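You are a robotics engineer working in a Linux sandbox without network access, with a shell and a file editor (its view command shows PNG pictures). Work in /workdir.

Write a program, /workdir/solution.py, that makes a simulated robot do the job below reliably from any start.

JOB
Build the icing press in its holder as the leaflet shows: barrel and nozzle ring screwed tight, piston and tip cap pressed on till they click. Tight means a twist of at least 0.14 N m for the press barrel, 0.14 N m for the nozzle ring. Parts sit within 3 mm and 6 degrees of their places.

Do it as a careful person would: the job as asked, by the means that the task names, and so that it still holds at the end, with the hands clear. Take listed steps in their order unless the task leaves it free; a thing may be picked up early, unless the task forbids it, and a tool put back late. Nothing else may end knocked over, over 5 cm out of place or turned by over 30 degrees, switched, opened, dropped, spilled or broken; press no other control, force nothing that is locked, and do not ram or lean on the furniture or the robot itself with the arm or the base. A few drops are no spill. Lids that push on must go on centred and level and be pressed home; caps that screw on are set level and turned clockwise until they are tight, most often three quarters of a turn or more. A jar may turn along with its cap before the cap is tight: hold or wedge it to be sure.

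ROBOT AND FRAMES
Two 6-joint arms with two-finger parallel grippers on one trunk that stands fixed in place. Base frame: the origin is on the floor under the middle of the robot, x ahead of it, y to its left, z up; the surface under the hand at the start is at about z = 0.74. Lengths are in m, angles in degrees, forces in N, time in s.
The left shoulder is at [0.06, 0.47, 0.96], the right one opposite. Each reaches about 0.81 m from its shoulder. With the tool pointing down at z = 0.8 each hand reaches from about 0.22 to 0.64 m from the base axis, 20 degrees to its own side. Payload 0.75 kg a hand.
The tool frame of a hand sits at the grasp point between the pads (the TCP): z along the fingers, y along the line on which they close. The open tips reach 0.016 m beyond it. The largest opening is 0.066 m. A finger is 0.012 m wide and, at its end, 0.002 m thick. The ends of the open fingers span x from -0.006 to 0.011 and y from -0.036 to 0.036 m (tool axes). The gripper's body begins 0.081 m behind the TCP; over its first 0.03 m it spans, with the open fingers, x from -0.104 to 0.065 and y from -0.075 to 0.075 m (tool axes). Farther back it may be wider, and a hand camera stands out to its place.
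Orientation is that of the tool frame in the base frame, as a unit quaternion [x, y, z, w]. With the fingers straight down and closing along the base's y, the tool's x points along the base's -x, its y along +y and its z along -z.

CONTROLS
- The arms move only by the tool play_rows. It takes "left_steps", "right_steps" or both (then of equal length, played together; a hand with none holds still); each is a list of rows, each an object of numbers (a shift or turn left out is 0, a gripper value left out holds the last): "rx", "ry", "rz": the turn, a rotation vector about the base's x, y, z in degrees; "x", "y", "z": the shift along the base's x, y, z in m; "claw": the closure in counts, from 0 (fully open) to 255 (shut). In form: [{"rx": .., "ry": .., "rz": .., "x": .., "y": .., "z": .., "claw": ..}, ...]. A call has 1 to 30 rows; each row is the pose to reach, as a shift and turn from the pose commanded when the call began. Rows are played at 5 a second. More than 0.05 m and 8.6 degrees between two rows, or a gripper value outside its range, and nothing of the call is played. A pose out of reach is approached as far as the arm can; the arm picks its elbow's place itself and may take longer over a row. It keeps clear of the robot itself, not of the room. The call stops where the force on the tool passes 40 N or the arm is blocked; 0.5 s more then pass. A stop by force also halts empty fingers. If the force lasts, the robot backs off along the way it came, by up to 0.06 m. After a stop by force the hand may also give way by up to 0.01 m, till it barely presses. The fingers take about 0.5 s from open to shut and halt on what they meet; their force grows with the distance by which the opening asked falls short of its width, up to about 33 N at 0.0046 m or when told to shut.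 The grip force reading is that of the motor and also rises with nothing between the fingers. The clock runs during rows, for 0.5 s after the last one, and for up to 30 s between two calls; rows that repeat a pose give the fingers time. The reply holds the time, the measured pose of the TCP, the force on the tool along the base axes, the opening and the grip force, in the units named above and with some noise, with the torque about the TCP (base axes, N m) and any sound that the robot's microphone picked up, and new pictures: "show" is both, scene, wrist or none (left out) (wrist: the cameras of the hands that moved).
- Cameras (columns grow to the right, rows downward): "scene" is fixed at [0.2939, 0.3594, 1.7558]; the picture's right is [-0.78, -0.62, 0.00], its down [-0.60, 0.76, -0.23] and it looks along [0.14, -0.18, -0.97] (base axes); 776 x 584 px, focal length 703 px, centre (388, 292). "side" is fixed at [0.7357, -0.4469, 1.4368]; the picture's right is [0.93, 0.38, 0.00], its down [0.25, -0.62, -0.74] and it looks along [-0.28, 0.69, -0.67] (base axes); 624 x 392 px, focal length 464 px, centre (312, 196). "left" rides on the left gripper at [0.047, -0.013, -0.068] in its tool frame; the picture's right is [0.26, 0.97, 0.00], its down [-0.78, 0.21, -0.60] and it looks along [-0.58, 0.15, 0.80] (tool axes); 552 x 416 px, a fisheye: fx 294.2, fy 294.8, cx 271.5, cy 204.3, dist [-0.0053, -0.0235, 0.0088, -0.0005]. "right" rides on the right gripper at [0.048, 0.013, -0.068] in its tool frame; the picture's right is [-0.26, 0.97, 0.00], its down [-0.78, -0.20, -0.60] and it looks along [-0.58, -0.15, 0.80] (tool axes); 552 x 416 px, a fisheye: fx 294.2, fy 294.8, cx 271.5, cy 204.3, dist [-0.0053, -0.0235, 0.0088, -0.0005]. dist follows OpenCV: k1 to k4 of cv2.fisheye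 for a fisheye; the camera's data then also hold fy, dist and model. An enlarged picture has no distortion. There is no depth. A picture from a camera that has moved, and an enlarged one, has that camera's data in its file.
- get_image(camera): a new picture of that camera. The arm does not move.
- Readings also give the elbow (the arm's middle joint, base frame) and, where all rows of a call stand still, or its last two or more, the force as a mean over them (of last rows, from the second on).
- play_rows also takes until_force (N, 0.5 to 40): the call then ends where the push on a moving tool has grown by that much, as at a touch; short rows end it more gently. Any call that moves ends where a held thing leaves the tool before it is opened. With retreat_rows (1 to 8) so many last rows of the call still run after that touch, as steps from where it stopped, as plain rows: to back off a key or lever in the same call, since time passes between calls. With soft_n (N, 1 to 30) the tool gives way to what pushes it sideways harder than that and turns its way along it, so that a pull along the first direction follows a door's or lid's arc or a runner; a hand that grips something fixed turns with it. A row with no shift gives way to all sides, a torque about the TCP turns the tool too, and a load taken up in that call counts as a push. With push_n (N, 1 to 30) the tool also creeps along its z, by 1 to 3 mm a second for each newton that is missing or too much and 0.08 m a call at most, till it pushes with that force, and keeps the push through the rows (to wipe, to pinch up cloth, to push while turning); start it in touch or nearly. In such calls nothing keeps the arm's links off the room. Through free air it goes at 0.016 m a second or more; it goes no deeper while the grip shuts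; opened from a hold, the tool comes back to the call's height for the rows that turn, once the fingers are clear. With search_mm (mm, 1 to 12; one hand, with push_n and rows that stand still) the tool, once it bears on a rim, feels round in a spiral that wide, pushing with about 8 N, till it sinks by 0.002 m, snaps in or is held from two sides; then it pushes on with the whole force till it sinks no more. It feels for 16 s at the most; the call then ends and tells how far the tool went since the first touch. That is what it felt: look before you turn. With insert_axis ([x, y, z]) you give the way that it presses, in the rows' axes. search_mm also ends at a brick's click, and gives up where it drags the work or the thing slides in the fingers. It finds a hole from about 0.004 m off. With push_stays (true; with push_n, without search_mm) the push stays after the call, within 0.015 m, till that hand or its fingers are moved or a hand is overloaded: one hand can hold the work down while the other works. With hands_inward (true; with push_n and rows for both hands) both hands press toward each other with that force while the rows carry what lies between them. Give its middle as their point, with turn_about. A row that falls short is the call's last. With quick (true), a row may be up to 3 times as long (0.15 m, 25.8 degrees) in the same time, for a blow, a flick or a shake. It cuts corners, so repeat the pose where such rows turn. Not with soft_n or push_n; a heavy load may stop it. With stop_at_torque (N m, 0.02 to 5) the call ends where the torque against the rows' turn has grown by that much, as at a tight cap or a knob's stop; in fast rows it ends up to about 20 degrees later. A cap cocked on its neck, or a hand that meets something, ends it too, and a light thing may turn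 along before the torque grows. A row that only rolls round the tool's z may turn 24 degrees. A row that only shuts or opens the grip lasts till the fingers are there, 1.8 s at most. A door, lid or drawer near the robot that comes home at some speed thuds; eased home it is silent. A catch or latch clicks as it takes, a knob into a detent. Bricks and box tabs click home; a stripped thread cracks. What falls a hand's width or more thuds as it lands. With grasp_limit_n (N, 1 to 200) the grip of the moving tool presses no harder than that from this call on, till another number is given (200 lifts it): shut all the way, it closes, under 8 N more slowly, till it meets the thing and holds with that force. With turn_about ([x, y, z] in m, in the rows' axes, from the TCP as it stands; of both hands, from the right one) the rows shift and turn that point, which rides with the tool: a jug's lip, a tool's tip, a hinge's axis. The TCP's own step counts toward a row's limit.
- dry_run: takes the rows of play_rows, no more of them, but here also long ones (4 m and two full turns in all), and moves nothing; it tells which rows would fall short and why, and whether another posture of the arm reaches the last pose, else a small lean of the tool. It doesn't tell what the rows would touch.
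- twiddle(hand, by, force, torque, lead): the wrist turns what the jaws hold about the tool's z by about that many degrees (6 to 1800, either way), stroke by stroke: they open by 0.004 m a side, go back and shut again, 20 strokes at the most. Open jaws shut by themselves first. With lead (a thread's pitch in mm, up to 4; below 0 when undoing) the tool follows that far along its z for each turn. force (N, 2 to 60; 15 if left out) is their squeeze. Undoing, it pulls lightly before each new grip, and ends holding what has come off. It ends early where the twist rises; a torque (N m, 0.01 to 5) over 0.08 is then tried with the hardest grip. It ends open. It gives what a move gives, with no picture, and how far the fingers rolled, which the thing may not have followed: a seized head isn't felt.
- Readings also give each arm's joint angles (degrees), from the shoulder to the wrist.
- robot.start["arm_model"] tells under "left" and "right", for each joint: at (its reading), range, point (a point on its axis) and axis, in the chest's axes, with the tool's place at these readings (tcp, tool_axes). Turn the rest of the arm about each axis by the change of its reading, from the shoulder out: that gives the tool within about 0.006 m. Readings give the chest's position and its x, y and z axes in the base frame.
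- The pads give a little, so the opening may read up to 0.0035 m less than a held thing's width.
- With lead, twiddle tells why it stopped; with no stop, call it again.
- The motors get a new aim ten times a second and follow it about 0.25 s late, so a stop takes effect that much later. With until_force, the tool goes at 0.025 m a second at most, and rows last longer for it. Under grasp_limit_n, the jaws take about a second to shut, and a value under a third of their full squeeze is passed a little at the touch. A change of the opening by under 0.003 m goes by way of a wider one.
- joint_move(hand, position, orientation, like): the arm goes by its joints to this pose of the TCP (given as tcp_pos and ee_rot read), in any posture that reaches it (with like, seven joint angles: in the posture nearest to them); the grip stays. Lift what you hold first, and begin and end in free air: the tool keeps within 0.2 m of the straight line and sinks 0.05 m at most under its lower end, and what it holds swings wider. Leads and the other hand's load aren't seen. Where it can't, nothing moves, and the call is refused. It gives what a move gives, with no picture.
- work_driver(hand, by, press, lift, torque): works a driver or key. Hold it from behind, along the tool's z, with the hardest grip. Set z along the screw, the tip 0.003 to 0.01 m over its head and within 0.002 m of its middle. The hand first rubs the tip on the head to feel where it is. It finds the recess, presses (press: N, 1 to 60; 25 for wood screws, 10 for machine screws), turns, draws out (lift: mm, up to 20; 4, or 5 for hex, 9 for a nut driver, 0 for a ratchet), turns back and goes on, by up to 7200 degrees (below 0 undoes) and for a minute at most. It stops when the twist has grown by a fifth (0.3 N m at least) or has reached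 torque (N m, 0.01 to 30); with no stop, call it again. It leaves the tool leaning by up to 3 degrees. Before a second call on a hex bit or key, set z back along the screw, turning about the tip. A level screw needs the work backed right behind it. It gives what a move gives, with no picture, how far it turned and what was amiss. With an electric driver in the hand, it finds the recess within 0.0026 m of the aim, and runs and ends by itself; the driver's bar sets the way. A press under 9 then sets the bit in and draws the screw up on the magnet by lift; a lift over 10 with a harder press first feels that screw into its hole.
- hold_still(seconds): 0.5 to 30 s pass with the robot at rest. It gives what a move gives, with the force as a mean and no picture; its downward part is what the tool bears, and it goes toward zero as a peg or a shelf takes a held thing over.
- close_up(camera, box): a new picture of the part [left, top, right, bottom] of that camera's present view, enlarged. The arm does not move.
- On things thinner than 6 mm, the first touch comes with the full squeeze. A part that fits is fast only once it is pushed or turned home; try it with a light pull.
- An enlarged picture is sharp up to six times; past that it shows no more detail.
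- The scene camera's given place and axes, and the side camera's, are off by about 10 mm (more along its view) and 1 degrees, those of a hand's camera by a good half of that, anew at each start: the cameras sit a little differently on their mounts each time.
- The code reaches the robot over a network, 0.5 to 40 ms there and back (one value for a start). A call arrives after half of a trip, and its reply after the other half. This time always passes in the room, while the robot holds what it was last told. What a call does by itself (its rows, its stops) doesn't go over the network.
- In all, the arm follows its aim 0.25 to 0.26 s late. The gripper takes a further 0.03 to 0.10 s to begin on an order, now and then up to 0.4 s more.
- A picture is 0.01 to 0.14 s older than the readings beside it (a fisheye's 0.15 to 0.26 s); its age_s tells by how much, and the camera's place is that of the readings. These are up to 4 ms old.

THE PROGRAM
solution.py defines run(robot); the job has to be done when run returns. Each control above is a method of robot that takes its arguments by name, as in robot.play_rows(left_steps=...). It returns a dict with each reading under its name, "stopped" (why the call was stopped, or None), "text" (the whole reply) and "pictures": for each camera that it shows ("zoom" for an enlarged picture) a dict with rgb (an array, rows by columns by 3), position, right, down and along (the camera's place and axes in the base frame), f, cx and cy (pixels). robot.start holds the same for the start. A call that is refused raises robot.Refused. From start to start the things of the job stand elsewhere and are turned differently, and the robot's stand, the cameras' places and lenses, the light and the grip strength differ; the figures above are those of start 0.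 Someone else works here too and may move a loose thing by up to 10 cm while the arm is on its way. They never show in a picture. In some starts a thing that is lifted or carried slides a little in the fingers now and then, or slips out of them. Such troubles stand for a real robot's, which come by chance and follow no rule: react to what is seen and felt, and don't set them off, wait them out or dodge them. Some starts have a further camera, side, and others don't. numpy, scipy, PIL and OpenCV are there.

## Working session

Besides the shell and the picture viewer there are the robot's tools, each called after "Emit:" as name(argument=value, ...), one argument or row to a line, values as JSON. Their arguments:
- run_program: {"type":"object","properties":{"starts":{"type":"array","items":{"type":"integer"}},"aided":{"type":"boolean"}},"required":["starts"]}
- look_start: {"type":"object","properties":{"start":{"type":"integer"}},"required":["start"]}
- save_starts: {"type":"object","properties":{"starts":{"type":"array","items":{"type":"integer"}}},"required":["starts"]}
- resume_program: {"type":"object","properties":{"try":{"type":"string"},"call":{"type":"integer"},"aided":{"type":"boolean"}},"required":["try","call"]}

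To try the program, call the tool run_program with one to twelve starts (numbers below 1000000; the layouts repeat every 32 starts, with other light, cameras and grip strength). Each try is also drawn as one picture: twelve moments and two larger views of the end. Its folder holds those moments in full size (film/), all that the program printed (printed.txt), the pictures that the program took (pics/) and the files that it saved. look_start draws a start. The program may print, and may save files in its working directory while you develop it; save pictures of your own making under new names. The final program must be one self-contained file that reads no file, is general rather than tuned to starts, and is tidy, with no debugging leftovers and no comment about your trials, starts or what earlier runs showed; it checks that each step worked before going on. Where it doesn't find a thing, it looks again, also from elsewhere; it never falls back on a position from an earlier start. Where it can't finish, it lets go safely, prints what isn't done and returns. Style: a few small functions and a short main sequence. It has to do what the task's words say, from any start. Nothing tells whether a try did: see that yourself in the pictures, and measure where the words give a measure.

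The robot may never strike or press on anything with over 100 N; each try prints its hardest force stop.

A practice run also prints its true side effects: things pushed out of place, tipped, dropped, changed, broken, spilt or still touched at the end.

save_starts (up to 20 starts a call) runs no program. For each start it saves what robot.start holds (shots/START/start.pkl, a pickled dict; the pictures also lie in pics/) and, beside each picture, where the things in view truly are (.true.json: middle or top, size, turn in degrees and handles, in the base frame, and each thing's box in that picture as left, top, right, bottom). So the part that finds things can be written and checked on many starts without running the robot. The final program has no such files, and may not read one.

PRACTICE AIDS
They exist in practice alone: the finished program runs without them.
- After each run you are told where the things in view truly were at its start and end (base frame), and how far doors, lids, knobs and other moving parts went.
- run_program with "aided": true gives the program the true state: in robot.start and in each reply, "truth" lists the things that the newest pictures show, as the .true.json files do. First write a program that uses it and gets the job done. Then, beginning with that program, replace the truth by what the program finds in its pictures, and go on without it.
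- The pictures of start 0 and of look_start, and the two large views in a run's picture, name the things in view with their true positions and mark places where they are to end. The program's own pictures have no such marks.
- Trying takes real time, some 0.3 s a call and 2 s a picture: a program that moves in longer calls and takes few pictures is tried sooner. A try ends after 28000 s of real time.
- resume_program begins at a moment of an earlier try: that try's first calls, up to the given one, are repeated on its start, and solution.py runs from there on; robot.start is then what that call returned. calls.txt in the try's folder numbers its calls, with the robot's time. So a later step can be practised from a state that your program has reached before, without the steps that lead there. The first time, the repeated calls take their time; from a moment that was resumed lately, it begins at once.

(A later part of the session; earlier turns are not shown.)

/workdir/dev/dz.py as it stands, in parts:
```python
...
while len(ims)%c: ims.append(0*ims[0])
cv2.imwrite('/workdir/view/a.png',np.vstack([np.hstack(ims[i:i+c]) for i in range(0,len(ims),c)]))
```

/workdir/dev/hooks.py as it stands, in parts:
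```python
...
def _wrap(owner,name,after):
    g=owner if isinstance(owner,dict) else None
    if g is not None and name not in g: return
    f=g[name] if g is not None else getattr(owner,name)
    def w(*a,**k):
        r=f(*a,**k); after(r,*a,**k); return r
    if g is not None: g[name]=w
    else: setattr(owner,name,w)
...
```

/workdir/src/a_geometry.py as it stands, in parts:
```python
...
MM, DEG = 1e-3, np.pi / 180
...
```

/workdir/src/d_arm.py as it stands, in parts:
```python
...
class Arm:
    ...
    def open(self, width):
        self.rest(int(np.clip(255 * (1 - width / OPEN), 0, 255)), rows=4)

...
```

Emit:
run_program(
  starts=[131,132,134,139,140,142,143,145,146,147,148,150],
)

```text
start 131: the program ran to its end; ended at 1106 s after 1042 calls; force stops 0; side effects: none; picture: runs/038_start131/film.png
truly, at the start (base frame, m): press holder middle [0.393, 0.161, 0.774], turned 19.0 degrees; plunger middle [0.451, 0.553, 0.789], turned -54.0 degrees; winged press head middle [0.288, -0.005, 0.75], turned -31.0 degrees; piston seal middle [0.534, 0.065, 0.744], turned 53.0 degrees; star nozzle middle [0.554, -0.135, 0.76], turned -58.0 degrees; piston middle [0.374, 0.298, 0.75], turned -48.0 degrees; press barrel middle [0.556, -0.015, 0.793], turned -17.0 degrees; nozzle ring middle [0.511, 0.365, 0.749], turned -45.0 degrees; tip cap middle [0.43, -0.145, 0.75], turned -45.0 degrees; cake tin middle [0.57, -0.31, 0.777], turned -90.0 degrees; press leaflet middle [0.79, 0.152, 0.873], turned -78.0 degrees
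truly, at the end (base frame, m): press holder middle [0.394, 0.161, 0.774], turned 19.0 degrees; plunger middle [0.394, 0.161, 0.813], turned -103.0 degrees; winged press head middle [0.394, 0.161, 0.806], turned 18.0 degrees; piston seal middle [0.394, 0.161, 0.866], turned 88.0 degrees; star nozzle middle [0.394, 0.16, 0.928], turned 102.0 degrees; piston middle [0.394, 0.161, 0.863], turned -118.0 degrees; press barrel middle [0.394, 0.161, 0.859], turned -108.0 degrees; nozzle ring middle [0.394, 0.161, 0.906], turned -138.0 degrees; tip cap middle [0.394, 0.16, 0.943], turned -93.0 degrees; lid middle [0.58, 0.71, 0.828], turned -90.0 degrees; biscuit tin middle [0.58, 0.71, 0.782], turned -90.0 degrees; cake tin middle [0.57, -0.31, 0.777], turned -90.0 degrees
plunger: fitted
head: fitted
piston: fitted
seal: fitted
barrel: fitted
nozzle: fitted
ring: fitted
cap: fitted
the press is built

start 132: the program ran to its end; ended at 1173 s after 1039 calls; force stops 0; side effects: none; picture: runs/038_start132/film.png
truly, at the start (base frame, m): press holder middle [0.3, -0.046, 0.774], turned -60.0 degrees; plunger middle [0.469, 0.176, 0.789], turned 78.0 degrees; winged press head middle [0.487, -0.234, 0.75], turned 53.0 degrees; piston seal middle [0.443, 0.029, 0.744], turned -123.0 degrees; star nozzle middle [0.541, -0.047, 0.76], turned -144.0 degrees; piston middle [0.341, 0.124, 0.75], turned -22.0 degrees; press barrel middle [0.383, 0.202, 0.793], turned 62.0 degrees; nozzle ring middle [0.527, 0.079, 0.749], turned 64.0 degrees; tip cap middle [0.451, 0.105, 0.75], turned -10.0 degrees; cake tin middle [0.57, -0.51, 0.777], turned -90.0 degrees
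truly, at the end (base frame, m): press holder middle [0.3, -0.045, 0.774], turned -61.0 degrees; plunger middle [0.3, -0.045, 0.813], turned 126.0 degrees; winged press head middle [0.3, -0.045, 0.806], turned 119.0 degrees; piston seal middle [0.299, -0.045, 0.866], turned -146.0 degrees; star nozzle middle [0.299, -0.044, 0.928], turned 112.0 degrees; piston middle [0.3, -0.045, 0.863], turned -163.0 degrees; press barrel middle [0.3, -0.045, 0.859], turned -112.0 degrees; nozzle ring middle [0.3, -0.045, 0.906], turned 60.0 degrees; tip cap middle [0.299, -0.044, 0.943], turned -106.0 degrees; lid middle [0.58, 0.51, 0.828], turned -90.0 degrees; cake tin middle [0.57, -0.51, 0.777], turned -90.0 degrees; biscuit tin middle [0.58, 0.51, 0.782], turned -90.0 degrees
plunger: fitted
head: fitted
piston: fitted
seal: fitted
barrel: fitted
nozzle: fitted
ring: fitted
cap: fitted
the press is built

start 134: the program ran to its end; ended at 1232 s after 1112 calls; force stops 0; side effects: none; picture: runs/038_start134/film.png
truly, at the start (base frame, m): press holder middle [0.446, 0.109, 0.774], turned 78.0 degrees; plunger middle [0.62, -0.047, 0.789], turned 69.0 degrees; winged press head middle [0.366, -0.113, 0.75], turned -129.0 degrees; piston seal middle [0.536, -0.181, 0.744], turned -40.0 degrees; star nozzle middle [0.504, -0.054, 0.76], turned 15.0 degrees; piston middle [0.504, 0.392, 0.75], turned -133.0 degrees; press barrel middle [0.484, 0.282, 0.793], turned 176.0 degrees; nozzle ring middle [0.596, 0.388, 0.749], turned -123.0 degrees; tip cap middle [0.579, 0.097, 0.75], turned -179.0 degrees
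truly, at the end (base frame, m): press holder middle [0.446, 0.109, 0.774], turned 78.0 degrees; plunger middle [0.446, 0.109, 0.813], turned 57.0 degrees; winged press head middle [0.446, 0.109, 0.806], turned -102.0 degrees; piston seal middle [0.446, 0.109, 0.866], turned -5.0 degrees; star nozzle middle [0.446, 0.109, 0.928], turned -49.0 degrees; piston middle [0.446, 0.109, 0.863], turned 0.0 degrees; press barrel middle [0.446, 0.109, 0.859], turned -53.0 degrees; nozzle ring middle [0.446, 0.109, 0.906], turned 113.0 degrees; tip cap middle [0.446, 0.109, 0.943], turned -153.0 degrees; lid middle [0.63, 0.61, 0.828], turned -90.0 degrees; biscuit tin middle [0.63, 0.61, 0.782], turned -90.0 degrees; cake tin middle [0.62, -0.41, 0.777], turned -90.0 degrees
plunger: fitted
head: fitted
piston: fitted
seal: fitted
barrel: fitted
nozzle: fitted
ring: fitted
cap: fitted
the press is built

start 139: the program ran to its end; ended at 1476 s after 1196 calls; force stops 0; side effects: none; picture: runs/038_start139/film.png
truly, at the start (base frame, m): press holder middle [0.424, 0.136, 0.774], turned -104.0 degrees; plunger middle [0.611, 0.106, 0.789], turned 79.0 degrees; winged press head middle [0.46, -0.273, 0.75], turned 16.0 degrees; piston seal middle [0.442, -0.148, 0.744], turned -112.0 degrees; star nozzle middle [0.585, -0.058, 0.76], turned 26.0 degrees; piston middle [0.577, 0.293, 0.75], turned 79.0 degrees; press barrel middle [0.454, -0.056, 0.793], turned 102.0 degrees; nozzle ring middle [0.394, 0.337, 0.749], turned -45.0 degrees; tip cap middle [0.324, -0.041, 0.75], turned -170.0 degrees
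truly, at the end (base frame, m): press holder middle [0.423, 0.136, 0.774], turned -105.0 degrees; plunger middle [0.423, 0.137, 0.813], turned 4.0 degrees; winged press head middle [0.424, 0.137, 0.806], turned 74.0 degrees; piston seal middle [0.423, 0.137, 0.866], turned -172.0 degrees; star nozzle middle [0.424, 0.137, 0.928], turned -2.0 degrees; piston middle [0.423, 0.137, 0.863], turned 30.0 degrees; press barrel middle [0.424, 0.137, 0.859], turned -82.0 degrees; nozzle ring middle [0.424, 0.137, 0.906], turned 60.0 degrees; tip cap middle [0.424, 0.137, 0.943], turned -146.0 degrees; lid middle [0.58, 0.51, 0.828], turned -90.0 degrees; cake tin middle [0.57, -0.51, 0.777], turned -90.0 degrees; biscuit tin middle [0.58, 0.51, 0.782], turned -90.0 degrees
plunger: fitted
head: fitted
piston: fitted
seal: fitted
the barrel is not where it should be; trying again
the left arm stopped: stopped in row 8 (left hand): the held thing left the tool; the commanded pose is now the measured one; trying again
barrel: fitted
nozzle: fitted
ring: fitted
cap: fitted
the press is built

start 140: the program ran to its end; ended at 1086 s after 1036 calls; force stops 0; side effects: none; picture: runs/038_start140/film.png
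truly, at the start (base frame, m): press holder middle [0.385, 0.126, 0.774], turned -12.0 degrees; plunger middle [0.424, 0.526, 0.789], turned -77.0 degrees; winged press head middle [0.348, -0.128, 0.75], turned 130.0 degrees; piston seal middle [0.521, 0.342, 0.744], turned 159.0 degrees; star nozzle middle [0.625, 0.111, 0.76], turned -172.0 degrees; piston middle [0.254, 0.308, 0.75], turned 117.0 degrees; press barrel middle [0.503, 0.433, 0.793], turned -156.0 degrees; nozzle ring middle [0.586, 0.208, 0.749], turned 50.0 degrees; tip cap middle [0.62, -0.141, 0.75], turned 19.0 degrees; cake tin middle [0.57, -0.31, 0.777], turned -90.0 degrees
truly, at the end (base frame, m): press holder middle [0.385, 0.126, 0.774], turned -12.0 degrees; plunger middle [0.386, 0.126, 0.813], turned -141.0 degrees; winged press head middle [0.386, 0.126, 0.806], turned -12.0 degrees; piston seal middle [0.386, 0.126, 0.866], turned -48.0 degrees; star nozzle middle [0.386, 0.127, 0.928], turned -121.0 degrees; piston middle [0.386, 0.126, 0.863], turned -160.0 degrees; press barrel middle [0.386, 0.126, 0.859], turned 172.0 degrees; nozzle ring middle [0.386, 0.126, 0.906], turned 24.0 degrees; tip cap middle [0.386, 0.127, 0.943], turned 86.0 degrees; lid middle [0.58, 0.71, 0.828], turned -90.0 degrees; cake tin middle [0.57, -0.31, 0.777], turned -90.0 degrees; biscuit tin middle [0.58, 0.71, 0.782], turned -90.0 degrees
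plunger: fitted
head: fitted
piston: fitted
seal: fitted
barrel: fitted
nozzle: fitted
ring: fitted
cap: fitted
the press is built

start 142: the program ran to its end; ended at 1116 s after 1081 calls; force stops 0; side effects: none; picture: runs/038_start142/film.png
truly, at the start (base frame, m): press holder middle [0.375, 0.181, 0.774], turned 90.0 degrees; plunger middle [0.258, 0.291, 0.789], turned -3.0 degrees; winged press head middle [0.411, 0.024, 0.75], turned -21.0 degrees; piston seal middle [0.529, 0.297, 0.744], turned -21.0 degrees; star nozzle middle [0.554, -0.122, 0.76], turned 29.0 degrees; piston middle [0.615, 0.197, 0.75], turned 78.0 degrees; press barrel middle [0.496, 0.411, 0.793], turned 2.0 degrees; nozzle ring middle [0.417, 0.412, 0.749], turned -72.0 degrees; tip cap middle [0.495, 0.195, 0.75], turned 27.0 degrees; cake tin middle [0.57, -0.31, 0.777], turned -90.0 degrees
truly, at the end (base frame, m): press holder middle [0.374, 0.181, 0.774], turned 89.0 degrees; plunger middle [0.374, 0.18, 0.813], turned 8.0 degrees; winged press head middle [0.374, 0.18, 0.806], turned 88.0 degrees; piston seal middle [0.374, 0.18, 0.866], turned -59.0 degrees; star nozzle middle [0.374, 0.18, 0.928], turned -134.0 degrees; piston middle [0.374, 0.18, 0.863], turned -28.0 degrees; press barrel middle [0.374, 0.18, 0.859], turned -56.0 degrees; nozzle ring middle [0.374, 0.18, 0.906], turned -25.0 degrees; tip cap middle [0.374, 0.18, 0.943], turned -16.0 degrees; lid middle [0.58, 0.71, 0.828], turned -90.0 degrees
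plunger: fitted
head: fitted
piston: fitted
seal: fitted
barrel: fitted
nozzle: fitted
ring: fitted
cap: fitted
the press is built

start 143: the program ran to its end; ended at 1537 s after 1378 calls; force stops 0; side effects: none; picture: runs/038_start143/film.png
truly, at the start (base frame, m): press holder middle [0.544, 0.146, 0.774], turned -134.0 degrees; plunger middle [0.452, -0.011, 0.789], turned -178.0 degrees; winged press head middle [0.304, 0.253, 0.75], turned 119.0 degrees; piston seal middle [0.385, 0.076, 0.744], turned -153.0 degrees; star nozzle middle [0.29, -0.04, 0.76], turned 61.0 degrees; piston middle [0.403, 0.295, 0.75], turned -176.0 degrees; press barrel middle [0.449, 0.391, 0.793], turned -167.0 degrees; nozzle ring middle [0.605, 0.314, 0.749], turned 93.0 degrees; tip cap middle [0.559, -0.075, 0.75], turned 53.0 degrees; lid middle [0.58, 0.66, 0.828], turned -90.0 degrees
truly, at the end (base frame, m): press holder middle [0.544, 0.146, 0.774], turned -134.0 degrees; plunger middle [0.544, 0.146, 0.813], turned 168.0 degrees; winged press head middle [0.543, 0.146, 0.806], turned 46.0 degrees; piston seal middle [0.543, 0.146, 0.866], turned 136.0 degrees; star nozzle middle [0.543, 0.146, 0.928], turned 124.0 degrees; piston middle [0.544, 0.146, 0.863], turned -37.0 degrees; press barrel middle [0.543, 0.146, 0.859], turned 4.0 degrees; nozzle ring middle [0.543, 0.146, 0.906], turned 142.0 degrees; tip cap middle [0.543, 0.146, 0.943], turned -80.0 degrees; lid middle [0.58, 0.66, 0.828], turned -90.0 degrees; biscuit tin middle [0.58, 0.66, 0.782], turned -90.0 degrees; cake tin middle [0.57, -0.36, 0.777], turned -90.0 degrees
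plunger: fitted
the left arm stopped: stopped in row 11 (left hand): the held thing left the tool; the commanded pose is now the measured one; trying again
head: fitted
piston: fitted
seal: fitted
the left arm stopped: stopped in row 1 (left hand): the held thing left the tool; the commanded pose is now the measured one; trying again
barrel: fitted
nozzle: fitted
ring: fitted
cap: fitted
the press is built

start 145: the program ran to its end; ended at 1073 s after 1016 calls; force stops 0; side effects: none; picture: runs/038_start145/film.png
truly, at the start (base frame, m): press holder middle [0.432, 0.135, 0.774], turned -177.0 degrees; plunger middle [0.435, 0.485, 0.789], turned -86.0 degrees; winged press head middle [0.328, -0.076, 0.75], turned -158.0 degrees; piston seal middle [0.571, 0.08, 0.744], turned -102.0 degrees; star nozzle middle [0.508, -0.023, 0.76], turned 121.0 degrees; piston middle [0.399, 0.336, 0.75], turned -117.0 degrees; press barrel middle [0.605, 0.185, 0.793], turned 96.0 degrees; nozzle ring middle [0.588, 0.363, 0.749], turned -75.0 degrees; tip cap middle [0.501, -0.084, 0.75], turned -111.0 degrees
truly, at the end (base frame, m): press holder middle [0.432, 0.135, 0.774], turned -178.0 degrees; plunger middle [0.432, 0.135, 0.813], turned -138.0 degrees; winged press head middle [0.433, 0.135, 0.806], turned -178.0 degrees; piston seal middle [0.432, 0.135, 0.866], turned -83.0 degrees; star nozzle middle [0.433, 0.135, 0.928], turned 59.0 degrees; piston middle [0.432, 0.135, 0.863], turned -93.0 degrees; press barrel middle [0.433, 0.135, 0.859], turned 126.0 degrees; nozzle ring middle [0.433, 0.135, 0.906], turned -89.0 degrees; tip cap middle [0.433, 0.135, 0.943], turned 161.0 degrees; lid middle [0.58, 0.66, 0.828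], turned -90.0 degrees; biscuit tin middle [0.58, 0.66, 0.782], turned -90.0 degrees; cake tin middle [0.57, -0.36, 0.777], turned -90.0 degrees
plunger: fitted
head: fitted
piston: fitted
seal: fitted
barrel: fitted
nozzle: fitted
ring: fitted
cap: fitted
the press is built

start 146: the program ran to its end; ended at 1232 s after 1164 calls; force stops 0; side effects: none; picture: runs/038_start146/film.png
truly, at the start (base frame, m): press holder middle [0.503, 0.246, 0.774], turned -152.0 degrees; plunger middle [0.467, 0.531, 0.789], turned -100.0 degrees; winged press head middle [0.437, -0.098, 0.75], turned -105.0 degrees; piston seal middle [0.318, 0.244, 0.744], turned -98.0 degrees; star nozzle middle [0.629, -0.151, 0.76], turned -135.0 degrees; piston middle [0.292, 0.44, 0.75], turned 120.0 degrees; press barrel middle [0.582, 0.063, 0.793], turned -47.0 degrees; nozzle ring middle [0.433, 0.114, 0.749], turned 161.0 degrees; tip cap middle [0.334, 0.142, 0.75], turned 169.0 degrees; cake tin middle [0.57, -0.31, 0.777], turned -90.0 degrees
truly, at the end (base frame, m): press holder middle [0.503, 0.246, 0.774], turned -152.0 degrees; plunger middle [0.503, 0.247, 0.813], turned -131.0 degrees; winged press head middle [0.504, 0.246, 0.806], turned -153.0 degrees; piston seal middle [0.503, 0.246, 0.866], turned 68.0 degrees; star nozzle middle [0.503, 0.247, 0.928], turned 94.0 degrees; piston middle [0.503, 0.247, 0.863], turned -170.0 degrees; press barrel middle [0.504, 0.246, 0.859], turned -113.0 degrees; nozzle ring middle [0.504, 0.246, 0.906], turned -158.0 degrees; tip cap middle [0.503, 0.247, 0.943], turned 107.0 degrees; lid middle [0.58, 0.71, 0.828], turned -90.0 degrees; biscuit tin middle [0.58, 0.71, 0.782], turned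 -90.0 degrees; cake tin middle [0.568, -0.313, 0.777], turned -89.0 degrees
plunger: fitted
head: fitted
piston: fitted
seal: fitted
barrel: fitted
the right hand meets something; trying again
nozzle: fitted
ring: fitted
cap: fitted
the press is built

start 147: the program ran to its end; ended at 906 s after 681 calls; force stops 0; side effects: none; picture: runs/038_start147/film.png
truly, at the start (base frame, m): press holder middle [0.47, 0.0, 0.774], turned -90.0 degrees; plunger middle [0.405, 0.286, 0.789], turned 179.0 degrees; winged press head middle [0.497, -0.318, 0.75], turned -140.0 degrees; piston seal middle [0.358, -0.142, 0.744], turned -115.0 degrees; star nozzle middle [0.436, -0.17, 0.76], turned -5.0 degrees; piston middle [0.506, 0.18, 0.75], turned 158.0 degrees; press barrel middle [0.334, -0.016, 0.793], turned -38.0 degrees; nozzle ring middle [0.323, 0.121, 0.749], turned -51.0 degrees; tip cap middle [0.527, -0.131, 0.75], turned 78.0 degrees; cake tin middle [0.57, -0.51, 0.777], turned -90.0 degrees
truly, at the end (base frame, m): press holder middle [0.47, 0.0, 0.774], turned -90.0 degrees; plunger middle [0.47, 0.0, 0.813], turned -56.0 degrees; winged press head middle [0.51, -0.332, 0.75], turned -136.0 degrees; piston seal middle [0.358, -0.142, 0.744], turned -115.0 degrees; star nozzle middle [0.436, -0.17, 0.76], turned -5.0 degrees; piston middle [0.506, 0.18, 0.75], turned 158.0 degrees; press barrel middle [0.334, -0.016, 0.793], turned -38.0 degrees; nozzle ring middle [0.323, 0.121, 0.749], turned -51.0 degrees; tip cap middle [0.527, -0.131, 0.75], turned 78.0 degrees; lid middle [0.58, 0.51, 0.828], turned -90.0 degrees; cake tin middle [0.57, -0.51, 0.777], turned -90.0 degrees; biscuit tin middle [0.58, 0.51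, 0.782], turned -90.0 degrees
plunger: fitted
the fingers have not got the head; trying again
the fingers have not got the head; trying again
the fingers have not got the head; trying again
the fingers have not got the head; trying again
the fingers have not got the head; trying again
the fingers have not got the head; trying again
the fingers have not got the head; trying again
the fingers have not got the head; trying again
the right hand meets something; trying again
the fingers have not got the head; trying again
the head could not be fitted; not done: head, piston, seal, barrel, nozzle, ring, cap, final check

start 148: the program ran to its end; ended at 359 s after 315 calls; force stops 0; side effects: none; picture: runs/038_start148/film.png
truly, at the start (base frame, m): press holder middle [0.538, 0.213, 0.774], turned -87.0 degrees; plunger middle [0.383, 0.098, 0.789], turned -100.0 degrees; winged press head middle [0.278, 0.008, 0.75], turned -43.0 degrees; piston seal middle [0.354, 0.307, 0.744], turned -164.0 degrees; star nozzle middle [0.624, -0.184, 0.76], turned 99.0 degrees; piston middle [0.5, 0.354, 0.75], turned -18.0 degrees; press barrel middle [0.575, 0.357, 0.793], turned 73.0 degrees; nozzle ring middle [0.427, 0.387, 0.749], turned 94.0 degrees; tip cap middle [0.538, 0.058, 0.75], turned -118.0 degrees
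truly, at the end (base frame, m): press holder middle [0.538, 0.213, 0.774], turned -87.0 degrees; plunger middle [0.537, 0.213, 0.813], turned -93.0 degrees; winged press head middle [0.538, 0.213, 0.806], turned -87.0 degrees; piston seal middle [0.36, 0.306, 0.744], turned -153.0 degrees; star nozzle middle [0.624, -0.184, 0.76], turned 99.0 degrees; piston middle [0.537, 0.213, 0.863], turned -65.0 degrees; press barrel middle [0.575, 0.357, 0.793], turned 73.0 degrees; nozzle ring middle [0.427, 0.387, 0.749], turned 94.0 degrees; tip cap middle [0.538, 0.058, 0.75], turned -118.0 degrees; lid middle [0.58, 0.66, 0.828], turned -90.0 degrees; biscuit tin middle [0.58, 0.66, 0.782], turned -90.0 degrees; cake tin middle [0.57, -0.36, 0.777], turned -90.0 degrees
plunger: fitted
head: fitted
piston: fitted
the left arm stopped: stopped in row 1 (left hand): the held thing left the tool; the commanded pose is now the measured one; trying again
the left arm stopped: stopped in row 1 (left hand): the held thing left the tool; the commanded pose is now the measured one; not done: seal, barrel, nozzle, ring, cap, final check

start 150: the program ran to its end; ended at 1506 s after 1356 calls; force stops 0; side effects: none; picture: runs/038_start150/film.png
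truly, at the start (base frame, m): press holder middle [0.459, 0.051, 0.774], turned -93.0 degrees; plunger middle [0.486, 0.185, 0.789], turned -158.0 degrees; winged press head middle [0.33, 0.164, 0.75], turned -75.0 degrees; piston seal middle [0.404, -0.155, 0.744], turned -84.0 degrees; star nozzle middle [0.552, -0.098, 0.76], turned -145.0 degrees; piston middle [0.513, 0.271, 0.75], turned -73.0 degrees; press barrel middle [0.337, 0.314, 0.793], turned 11.0 degrees; nozzle ring middle [0.44, 0.492, 0.749], turned -54.0 degrees; tip cap middle [0.564, 0.106, 0.75], turned 176.0 degrees
truly, at the end (base frame, m): press holder middle [0.459, 0.051, 0.774], turned -93.0 degrees; plunger middle [0.459, 0.051, 0.813], turned 97.0 degrees; winged press head middle [0.458, 0.05, 0.806], turned 87.0 degrees; piston seal middle [0.459, 0.051, 0.866], turned 2.0 degrees; star nozzle middle [0.458, 0.05, 0.928], turned -175.0 degrees; piston middle [0.459, 0.051, 0.863], turned 160.0 degrees; press barrel middle [0.458, 0.05, 0.859], turned -137.0 degrees; nozzle ring middle [0.458, 0.05, 0.906], turned 46.0 degrees; tip cap middle [0.458, 0.05, 0.943], turned -156.0 degrees; lid middle [0.58, 0.66, 0.828], turned -90.0 degrees; biscuit tin middle [0.58, 0.66, 0.782], turned -90.0 degrees; cake tin middle [0.57, -0.36, 0.777], turned -90.0 degrees
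plunger: fitted
the head is not where it should be; trying again
head: fitted
piston: fitted
seal: fitted
barrel: fitted
nozzle: fitted
ring: fitted
cap: fitted
the press is built
```

```bash
cd /workdir; ls runs/038_start147; wc -l runs/038_start147/calls.txt; sed -n 150,215p runs/038_start147/calls.txt | cut -c1-170; ls runs/038_start147/pics | wc -l; cat dev/ll.py
```

```text
calls.txt
film
film.png
pics
printed.txt
solution.py
681 runs/038_start147/calls.txt
150 191.0 s close_up
151 204.9 s play_rows
152 211.4 s play_rows
153 215.4 s play_rows
154 216.7 s play_rows
155 223.3 s play_rows
156 230.0 s play_rows
157 232.9 s play_rows
158 233.7 s play_rows
159 233.7 s get_image
160 234.0 s close_up
161 236.9 s play_rows
162 237.7 s play_rows
163 238.4 s play_rows
164 238.4 s get_image
165 238.5 s close_up
166 239.5 s play_rows
167 240.2 s play_rows
168 241.0 s play_rows
169 241.7 s play_rows
170 242.4 s play_rows
171 243.2 s play_rows
172 243.9 s play_rows
173 244.7 s play_rows
174 245.4 s play_rows
175 246.1 s play_rows
176 247.5 s play_rows
177 249.0 s play_rows
178 249.7 s play_rows
179 251.1 s play_rows
180 252.6 s play_rows
181 253.4 s play_rows
182 254.7 s play_rows
183 256.2 s play_rows
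184 257.0 s play_rows
185 258.7 s play_rows
186 259.5 s joint_move
187 260.2 s play_rows
188 261.8 s play_rows
189 268.4 s play_rows
190 275.0 s play_rows
191 277.9 s play_rows
192 278.7 s joint_move
193 278.7 s get_image
194 279.2 s close_up
195 279.3 s close_up
196 279.4 s close_up
197 279.5 s close_up
198 279.6 s close_up
199 279.7 s close_up
200 279.8 s close_up
201 279.9 s close_up
202 286.3 s play_rows
203 293.0 s play_rows
204 299.6 s play_rows
205 302.4 s play_rows
206 303.1 s play_rows
207 303.1 s get_image
208 303.4 s close_up
209 306.4 s play_rows
210 307.1 s play_rows
211 307.9 s play_rows
212 307.9 s get_image
213 308.0 s close_up
214 309.0 s play_rows
215 309.7 s play_rows
362
from dbg import *
exec(load());exec(DRAW)
import os
def load_pic(f):
    d=json.load(open(f));d['rgb']=np.ascontiguousarray(cv2.imread(f[:-5]+'.png')[...,::-1]);return d
def load_look(run,call,side=None):
    own=f'/workdir/runs/{run}/ck/start.pkl'
    class R: start=pickle.load(open(own if os.path.exists(own) else f"/workdir/shots/{int(run.split('_start')[1])%32}/start.pkl",'rb'))
    b=Bench(R);st=pickle.load(open(f'/workdir/runs/{run}/ck/{call}.pkl','rb'))
    fr={**b.things,**{c.name:c for c in b.clutter},**b.cameras,**{a.side:a.tool for a in b.arms},**{a.side+'cam':a.camera for a in b.arms}}
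    for n,(T,p,h) in st['fr'].items():
        if n in fr: fr[n].local,fr[n].parent,fr[n].home=T,fr.get(p),h
    b.done=st.get('done',[])
    for a,v in zip(b.arms,st['arms']):
        vars(a).update(v)
        for f,s in zip(a.fingers,(1,-1)): f.local=pose((0,s*a.width/2,0))
    files=sorted([x for x in glob.glob(f'/workdir/runs/{run}/pics/*.json') if 'true' not in x],key=lambda x:int(os.path.basename(x).split('_')[0]))
    calls=[int(l.split()[0]) for l in open(f'/workdir/runs/{run}/calls.txt') if 'get_image' in l or 'close_up' in l]
    at=dict(zip(calls[::-1],files[::-1]));pics=[];k=call
    while True:
        if k not in at: return b,None,[]
        f=[at[k]];pics.insert(0,load_pic(f[0]));k-=1
        if 'zoom' not in f[0]: break
    arm=b.arms['right' in f[0]]
    return b,arm,[View(p,arm.camera) for p in pics]
```

View /workdir/runs/038_start147/film.png

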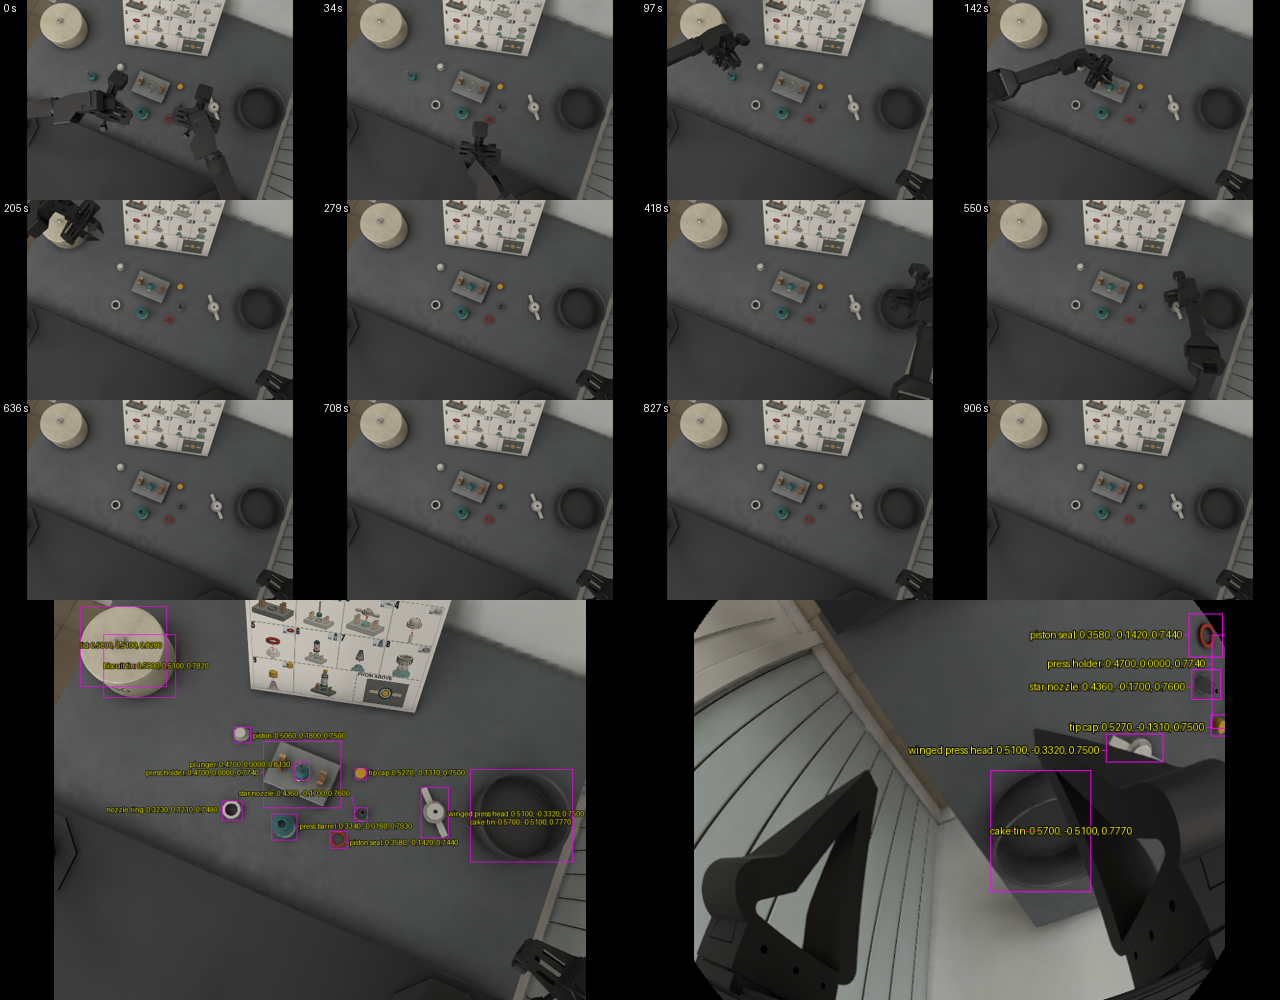

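```bash
cd /workdir; cat > dev/pc.py <<'EOF'
# pc.py RUN call call ... -> montage of the pictures taken at these calls
import sys,glob,os,cv2,numpy as np
run=sys.argv[1].replace('_','_start')
files=sorted([x for x in glob.glob(f'/workdir/runs/{run}/pics/*.png')],key=lambda x:int(os.path.basename(x).split('_')[0]))
calls=[int(l.split()[0]) for l in open(f'/workdir/runs/{run}/calls.txt') if 'get_image' in l or 'close_up' in l]
at=dict(zip(calls[::-1],files[::-1]));ims=[]
for c in map(int,sys.argv[2:]):
    im=cv2.imread(at[c]);k=420/max(im.shape[:2]);im=cv2.warpAffine(im,np.array([[k,0,0],[0,k,0]]),(420,420));cv2.putText(im,str(c),(5,20),0,.6,(0,255,255),2);ims.append(im)
while len(ims)%3 and len(ims)>3: ims.append(0*ims[0])
cv2.imwrite('/workdir/view/a.png',np.vstack([np.hstack(ims[i:i+3]) for i in range(0,len(ims),3)]))
EOF
python dev/pc.py 038_147 159 164 165 212 213; tail -45 runs/038_start148/calls.txt | tr '\n' ';'
```

```text
271 304.9 s play_rows;272 305.7 s play_rows;273 306.5 s play_rows;274 307.3 s play_rows;275 308.0 s play_rows;276 308.7 s play_rows;277 309.5 s play_rows;278 310.2 s play_rows;279 311.0 s play_rows;280 311.7 s play_rows;281 312.6 s play_rows;282 314.1 s play_rows;283 314.8 s play_rows;284 315.6 s play_rows;285 316.3 s play_rows;286 317.1 s play_rows;287 317.8 s play_rows;288 317.9 s get_image;289 317.9 s close_up;290 323.4 s play_rows;291 329.9 s play_rows;292 330.7 s play_rows;293 330.7 s get_image;294 330.8 s close_up;295 333.1 s play_rows;296 333.9 s play_rows;297 334.7 s play_rows;298 334.7 s get_image;299 334.8 s close_up;300 335.9 s play_rows;301 336.6 s play_rows;302 337.4 s play_rows;303 338.1 s play_rows;304 339.4 s play_rows;305 340.2 s play_rows;306 342.1 s play_rows;307 342.8 s play_rows;308 343.5 s play_rows;309 345.1 s play_rows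;310 351.7 s play_rows;311 355.1 s play_rows;312 355.8 s joint_move;313 356.7 s play_rows;314 358.0 s play_rows;315 358.8 s joint_move;
```

View /workdir/view/a.png

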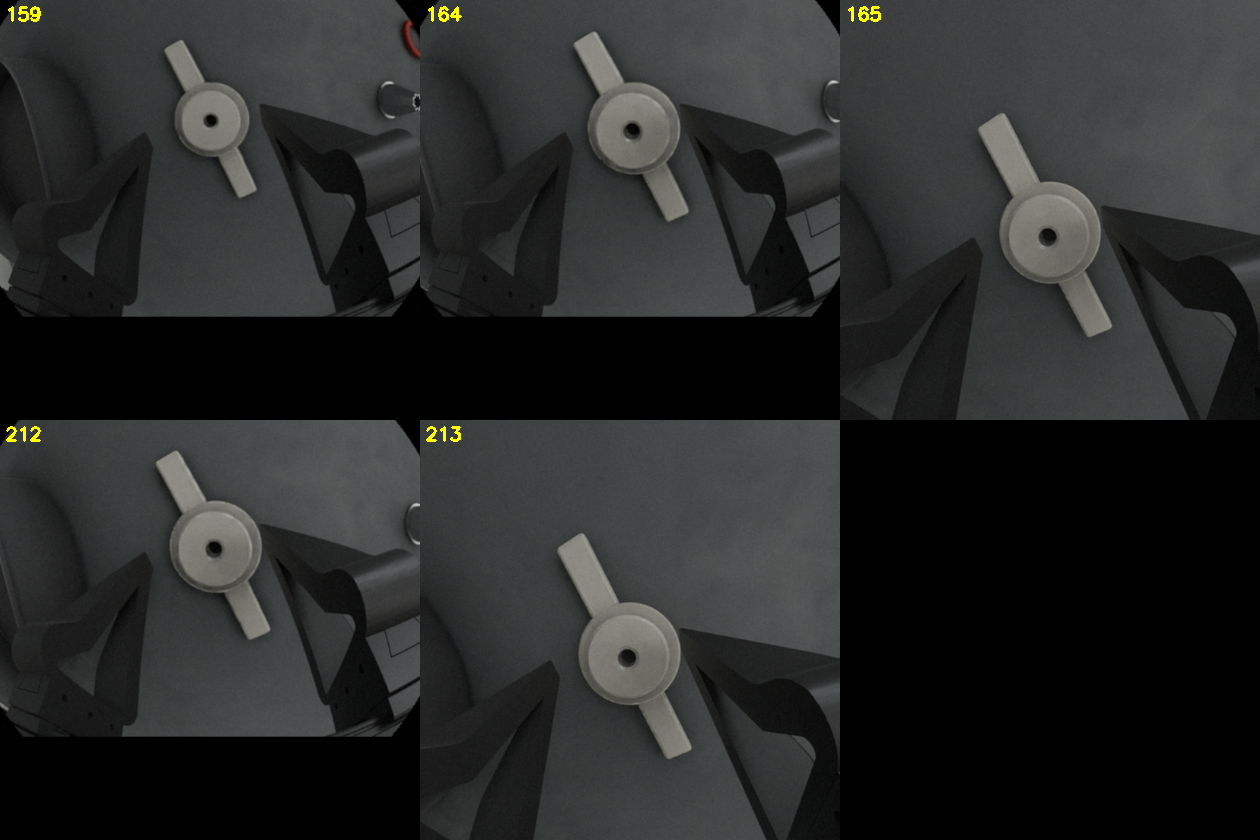

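```bash
cd /workdir; cat > dev/x12.py <<'EOF'

_g=grip
def grip(arm,thing,goal,force):
    try: _g(arm,thing,goal,force)
    finally: log('grip',thing.name,f'{arm.width/MM:.1f}',arm.force)
class Enough(Exception): pass
_N=[0]
def _count(r,s,m):
    _N[0]+=1
    if _N[0]>1: raise Enough()
_wrap(Setback,'__init__',_count)
EOF
./mk dev/x12.py
```

```text
(no output)
```

Emit:
run_program(
  starts=[146,147,148],
  aided=true,
)

```text
start 146: the program ran to its end; ended at 1262 s after 1198 calls; force stops 0; side effects: none; picture: runs/039_start146/film.png
truly, at the start (base frame, m): press holder middle [0.503, 0.246, 0.774], turned -152.0 degrees; plunger middle [0.467, 0.531, 0.789], turned -100.0 degrees; winged press head middle [0.437, -0.098, 0.75], turned -105.0 degrees; piston seal middle [0.318, 0.244, 0.744], turned -98.0 degrees; star nozzle middle [0.629, -0.151, 0.76], turned -135.0 degrees; piston middle [0.292, 0.44, 0.75], turned 120.0 degrees; press barrel middle [0.582, 0.063, 0.793], turned -47.0 degrees; nozzle ring middle [0.433, 0.114, 0.749], turned 161.0 degrees; tip cap middle [0.334, 0.142, 0.75], turned 169.0 degrees; cake tin middle [0.57, -0.31, 0.777], turned -90.0 degrees
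truly, at the end (base frame, m): press holder middle [0.502, 0.246, 0.774], turned -152.0 degrees; plunger middle [0.502, 0.246, 0.813], turned -180.0 degrees; winged press head middle [0.502, 0.246, 0.806], turned 27.0 degrees; piston seal middle [0.502, 0.246, 0.866], turned 29.0 degrees; star nozzle middle [0.502, 0.246, 0.928], turned 83.0 degrees; piston middle [0.502, 0.246, 0.863], turned -174.0 degrees; press barrel middle [0.502, 0.246, 0.859], turned -121.0 degrees; nozzle ring middle [0.502, 0.246, 0.906], turned 1.0 degrees; tip cap middle [0.502, 0.246, 0.943], turned 173.0 degrees; lid middle [0.58, 0.71, 0.828], turned -90.0 degrees; biscuit tin middle [0.58, 0.71, 0.782], turned -90.0 degrees; cake tin middle [0.568, -0.315, 0.777], turned -89.0 degrees
plunger: fitted
head: fitted
piston: fitted
seal: fitted
barrel: fitted
nozzle: fitted
ring: fitted
cap: fitted
the press is built

start 147: the program ran to its end; ended at 305 s after 215 calls; force stops 0; side effects: none; picture: runs/039_start147/film.png
truly, at the start (base frame, m): press holder middle [0.47, 0.0, 0.774], turned -90.0 degrees; plunger middle [0.405, 0.286, 0.789], turned 179.0 degrees; winged press head middle [0.497, -0.318, 0.75], turned -140.0 degrees; piston seal middle [0.358, -0.142, 0.744], turned -115.0 degrees; star nozzle middle [0.436, -0.17, 0.76], turned -5.0 degrees; piston middle [0.506, 0.18, 0.75], turned 158.0 degrees; press barrel middle [0.334, -0.016, 0.793], turned -38.0 degrees; nozzle ring middle [0.323, 0.121, 0.749], turned -51.0 degrees; tip cap middle [0.527, -0.131, 0.75], turned 78.0 degrees; cake tin middle [0.57, -0.51, 0.777], turned -90.0 degrees
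truly, at the end (base frame, m): press holder middle [0.47, 0.0, 0.774], turned -90.0 degrees; plunger middle [0.47, 0.0, 0.813], turned -79.0 degrees; winged press head middle [0.501, -0.324, 0.75], turned -139.0 degrees; piston seal middle [0.358, -0.142, 0.744], turned -115.0 degrees; star nozzle middle [0.436, -0.17, 0.76], turned -5.0 degrees; piston middle [0.506, 0.18, 0.75], turned 158.0 degrees; press barrel middle [0.334, -0.016, 0.793], turned -38.0 degrees; nozzle ring middle [0.323, 0.121, 0.749], turned -51.0 degrees; tip cap middle [0.527, -0.131, 0.75], turned 78.0 degrees; cake tin middle [0.57, -0.51, 0.777], turned -90.0 degrees; lid middle [0.58, 0.51, 0.828], turned -90.0 degrees; biscuit tin middle [0.58, 0.51, 0.782], turned -90.0 degrees; press leaflet middle [0.769, 0.029, 0.873], turned -76.0 degrees
plunger: fitted
the fingers have not got the head; trying again

start 148: the program ran to its end; ended at 313 s after 241 calls; force stops 0; side effects: none; picture: runs/039_start148/film.png
truly, at the start (base frame, m): press holder middle [0.538, 0.213, 0.774], turned -87.0 degrees; plunger middle [0.383, 0.098, 0.789], turned -100.0 degrees; winged press head middle [0.278, 0.008, 0.75], turned -43.0 degrees; piston seal middle [0.354, 0.307, 0.744], turned -164.0 degrees; star nozzle middle [0.624, -0.184, 0.76], turned 99.0 degrees; piston middle [0.5, 0.354, 0.75], turned -18.0 degrees; press barrel middle [0.575, 0.357, 0.793], turned 73.0 degrees; nozzle ring middle [0.427, 0.387, 0.749], turned 94.0 degrees; tip cap middle [0.538, 0.058, 0.75], turned -118.0 degrees
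truly, at the end (base frame, m): press holder middle [0.538, 0.213, 0.774], turned -87.0 degrees; plunger middle [0.538, 0.213, 0.813], turned -83.0 degrees; winged press head middle [0.329, -0.095, 0.75], turned -61.0 degrees; piston seal middle [0.354, 0.307, 0.744], turned -164.0 degrees; star nozzle middle [0.624, -0.184, 0.76], turned 99.0 degrees; piston middle [0.5, 0.354, 0.75], turned -18.0 degrees; press barrel middle [0.575, 0.357, 0.793], turned 73.0 degrees; nozzle ring middle [0.427, 0.387, 0.749], turned 94.0 degrees; tip cap middle [0.538, 0.058, 0.75], turned -118.0 degrees; cake tin middle [0.57, -0.36, 0.777], turned -90.0 degrees; lid middle [0.58, 0.66, 0.828], turned -90.0 degrees; biscuit tin middle [0.58, 0.66, 0.782], turned -90.0 degrees
plunger: fitted
the left arm stopped: stopped in row 22 (left hand): the held thing left the tool; the commanded pose is now the measured one; trying again
```

```bash
cd /workdir; grep -v confirm runs/039_start147/log.txt | cut -c1-210 | head -42; echo; grep -E 'mount|calib' runs/039_start14[68]/log.txt | cut -c1-200; grep -E 'cake' runs/039_start146/log.txt | cut -c1-150; grep -E 'PLAN nozzle' -A6 runs/039_start146/log.txt | cut -c1-200 | head -8
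```

```text
[3 3s r3] mount left [47.8 -5.9 -69.6 -30.9 -23.6 72.3] [0.76, 0.75]
[6 6s r6] mount right [53.1 12.2 -71.8 -25.8 -33.4 100.2] [0.62, 0.76]
[21 24s r34] look1 r w66.0 holder 0.72/672 [0.0 0.0 0.0 0.0 0.0] TRUE [0.0 0.0] z0 tilt0 bar0.5
[25 28s r40] look2 r w66.0 holder 0.71/666 [0.0 0.0 0.0 0.0 0.0] TRUE [0.0 0.0] z0 tilt0 
[29 37s r47] look3 r w66.0 holder 0.59/508 [0.0 0.0 0.0 0.0 -0.0] TRUE [0.0 0.0] z0 tilt0 noz0.5
[36 58s r62] look4 l w66.0 holder 0.79/670 [0.0 0.0 0.0 -0.0 0.0] TRUE [0.0 0.0] z0 tilt0 
[40 65s r69] look5 l w66.0 holder 0.83/614 [0.0 0.0 0.0 -0.0 0.0] TRUE [0.0 0.0] z0 tilt0 
[44 73s r78] look6 l w66.0 holder 0.77/668 [0.0 0.0 0.0 0.0 -0.0] TRUE [0.0 0.0] z0 tilt0 
[46 84s r83] calib left [0.7 0.2 -0.6 -2.9 -1.1 0.7] [-0.0 -0.0] [4.4 5.1 0.2 0.0 0.0 -0.0] [0.3 0.1 0.0]
[46 84s r83] calib right [1.1 0.4 0.1 -4.9 0.8 -1.5] [-0.2 0.0] [5.5 9.0 5.9 0.2 0.0 -0.1] [-0.2 0.1 -0.1]
[46 84s r89] PLAN plunger left tilt -29 [-27.1 51.4 68.8 -0.4 90.0 -7.3] None
[52 104s r103] look7 l w24.6 plunger 0.78/284 [-64.4 286.8 -0.0 -0.0 0.0] TRUE [-65.0 286.0] z0 tilt0 
[57 108s r110] look8 l w24.6 plunger 0.86/286 [-64.5 286.5 0.0 -0.0 -0.0] TRUE [-65.0 286.0] z0 tilt0 
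[66 117s r116] grip plunger 6.9 [2.0 -0.7 0.7]
[71 119s r121] look9 l w6.9 plunger 0.90/198 [-63.5 286.1 28.3 0.4 0.4] inhand [-34.6 -0.4 77.1 27.5 0.3] TRUE [-65.0 287.0] z27 tilt1 
[81 132s r143] look10 l w6.9 plunger 0.90/285 [2.2 2.9 56.4 -0.1 0.6] inhand [-34.8 0.2 76.9 27.5 -0.0] TRUE [2.0 3.0] z57 tilt1 | holder 0.88/339 [0.0 0.0 0.0 0.0 -0.0] TRUE [0.0 0.0] z0 tilt0 hol0.9
[92 141s r155] look11 l w6.9 plunger 0.89/282 [-2.5 0.7 34.4 0.4 -0.4] inhand [-34.6 0.2 76.9 27.5 -0.1] TRUE [-3.0 0.0] z35 tilt1 | holder 0.87/326 [0.0 0.0 0.0 0.0 0.0] TRUE [0.0 0.0] z0 tilt0 hol0.9
[105 154s r168] lowered None [0.5 0.6 0.0] [2.1 -3.1 0.0]
[109 155s r174] look12 l w6.9 plunger 0.87/182 [-1.1 0.1 24.3 0.7 0.2] inhand [-33.8 0.6 76.8 27.1 -0.3] TRUE [0.0 0.0] z24 tilt0 
[119 162s r182] look13 l w22.8 plunger 0.91/284 [-0.8 0.2 23.8 -0.1 -0.0] TRUE [0.0 0.0] z24 tilt0 
[119 162s r182] CHECKPOINT plunger
[119 162s r186] PLAN head right tilt -24 [18.5 66.5 50.5 2.2 85.6 -4.1] None
[129 203s r213] look14 r w57.0 head 0.90/316 [24.2 -317.7 0.0 -0.0 -0.0] TRUE [27.0 -318.0] z0 tilt0 
[134 207s r219] look15 r w57.0 head 0.86/316 [24.1 -317.7 0.0 -0.0 -0.0] TRUE [27.0 -318.0] z0 tilt0 
[160 232s r240] SETBACK the fingers have not got the head
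[160 232s r240] grip head 56.7 [-2.6 -0.9 0.3]
[178 254s r260] calib left [0.2 -0.3 -0.4 -2.7 -0.9 0.2] [0.1 -0.1] [6.1 7.7 -2.4 -0.3 -0.4 -0.2] [0.2 0.4 0.0]
[178 254s r260] calib right [1.4 0.3 -0.3 -4.9 1.2 -1.1] [-0.2 0.0] [8.2 8.4 4.0 0.3 0.2 -0.2] [-0.1 0.1 -0.1]
[178 254s r264] PLAN head right tilt -24 [18.0 66.2 51.6 2.5 85.1 -3.7] None
[185 277s r277] look16 r w57.3 head 0.89/316 [26.3 -319.4 0.0 -0.0 -0.0] TRUE [29.0 -321.0] z0 tilt0 
[190 281s r283] look17 r w57.3 head 0.87/316 [26.3 -319.5 0.0 -0.0 -0.0] TRUE [29.0 -321.0] z0 tilt0 
[215 305s r299] SETBACK the fingers have not got the head
[215 305s r299] grip head 57.0 [1.6 0.3 -0.6]
[215 305s r299] CRASH Traceback (most recent call last):
  File "solution.py", line 1739, in grip
    try: _g(arm,thing,goal,force)
         ~~^^^^^^^^^^^^^^^^^^^^^^
  File "solution.py", line 1380, in grip
    raise Setback(f"the fingers have not got the {thing.name}")
          ~~~~~~~^^^^^^^^^^^^^^^^^^^^^^^^^^^^^^^^^^^^^^^^^^^^^^
  File "solution.py", line 1675, in w
    r=f(*a,**k); after(r,*a,**k); return r

runs/039_start146/log.txt:[3 2s r3] mount left [45.3 -11.5 -65.5 -31.3 -23.7 72.2] [0.76, 0.75]
runs/039_start146/log.txt:[6 6s r6] mount right [50.0 9.9 -73.4 -26.0 -33.4 101.2] [0.72, 0.76]
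runs/039_start146/log.txt:[45 84s r82] calib left [1.0 0.0 -0.3 -3.5 -1.2 2.3] [-0.0 -0.0] [8.3 -17.2 -0.9 0.1 -0.1 -0.0] [-0.1 -0.0 0.1]
runs/039_start146/log.txt:[45 84s r82] calib right [0.1 -0.8 1.3 -1.9 -0.4 0.1] [-0.1 0.1] [9.8 -12.9 -0.8 -0.2 -0.0 0.0] [-0.1 0.2 0.0]
runs/039_start148/log.txt:[3 3s r3] mount left [53.8 -16.4 -63.3 -30.8 -23.8 72.7] [0.76, 0.76]
runs/039_start148/log.txt:[6 6s r6] mount right [47.3 7.9 -68.3 -25.4 -33.4 101.2] [0.72, 0.73]
runs/039_start148/log.txt:[44 83s r80] calib left [0.6 -0.2 -0.3 -2.2 -0.0 -2.1] [-0.2 -0.0] [1.4 14.7 -2.1 0.1 0.0 -0.0] [0.2 0.2 -0.1]
runs/039_start148/log.txt:[44 83s r80] calib right [0.8 0.6 -1.3 -2.2 -0.7 1.7] [0.1 -0.1] [-2.7 15.9 -1.5 -0.0 0.0 0.0] [0.1 0.4 0.1]
runs/039_start148/log.txt:[176 230s r248] calib left [0.5 -0.3 -0.6 -2.2 -0.4 -2.1] [0.0 0.1] [0.1 15.1 -2.1 -0.0 -0.0 -0.0] [0.3 0.2 -0.1]
runs/039_start148/log.txt:[176 230s r248] calib right [0.8 0.6 -1.3 -2.2 -0.7 1.7] [0.1 -0.1] [-2.7 15.9 -1.5 -0.0 0.0 0.0] [0.1 0.4 0.1]
[7 6s r8] confirm scene cake tin True 0.72/204 [579.5 -327.9] [0.57, -0.31, 0.777]
[623 665s r880] PLAN nozzle right tilt -24 [33.0 73.7 36.6 -14.2 50.3 -139.9] [270.0 -0.0 740.0 0.0 0.0 180.0]
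[635 705s r915] look49 r w45.1 nozzle 0.77/320 [122.2 -394.4 0.0 -0.0 0.0] TRUE [126.0 -397.0] z0 tilt0 
[643 711s r924] look50 r w45.1 nozzle 0.86/320 [121.9 -394.3 0.0 0.0 0.0] TRUE [126.0 -397.0] z0 tilt0 
[661 725s r934] grip nozzle 28.0 [-3.5 -2.2 0.9]
[669 730s r940] look51 r w28.0 nozzle 0.89/306 [120.1 -397.3 28.1 -0.1 0.8] inhand [-1.1 0.2 20.7 22.8 -0.2] TRUE [124.0 -400.0] z28 tilt1 
[674 742s r953] look52 r w27.7 nozzle 0.82/298 [-246.0 -229.7 26.7 -0.0 0.0] inhand [-1.3 0.1 21.3 22.6 -0.3] TRUE [-243.0 -231.0] z27 tilt1 
[683 750s r963] lowered None [0.1 0.2 1.0] [-2.9 -4.6 3.5]
--
```

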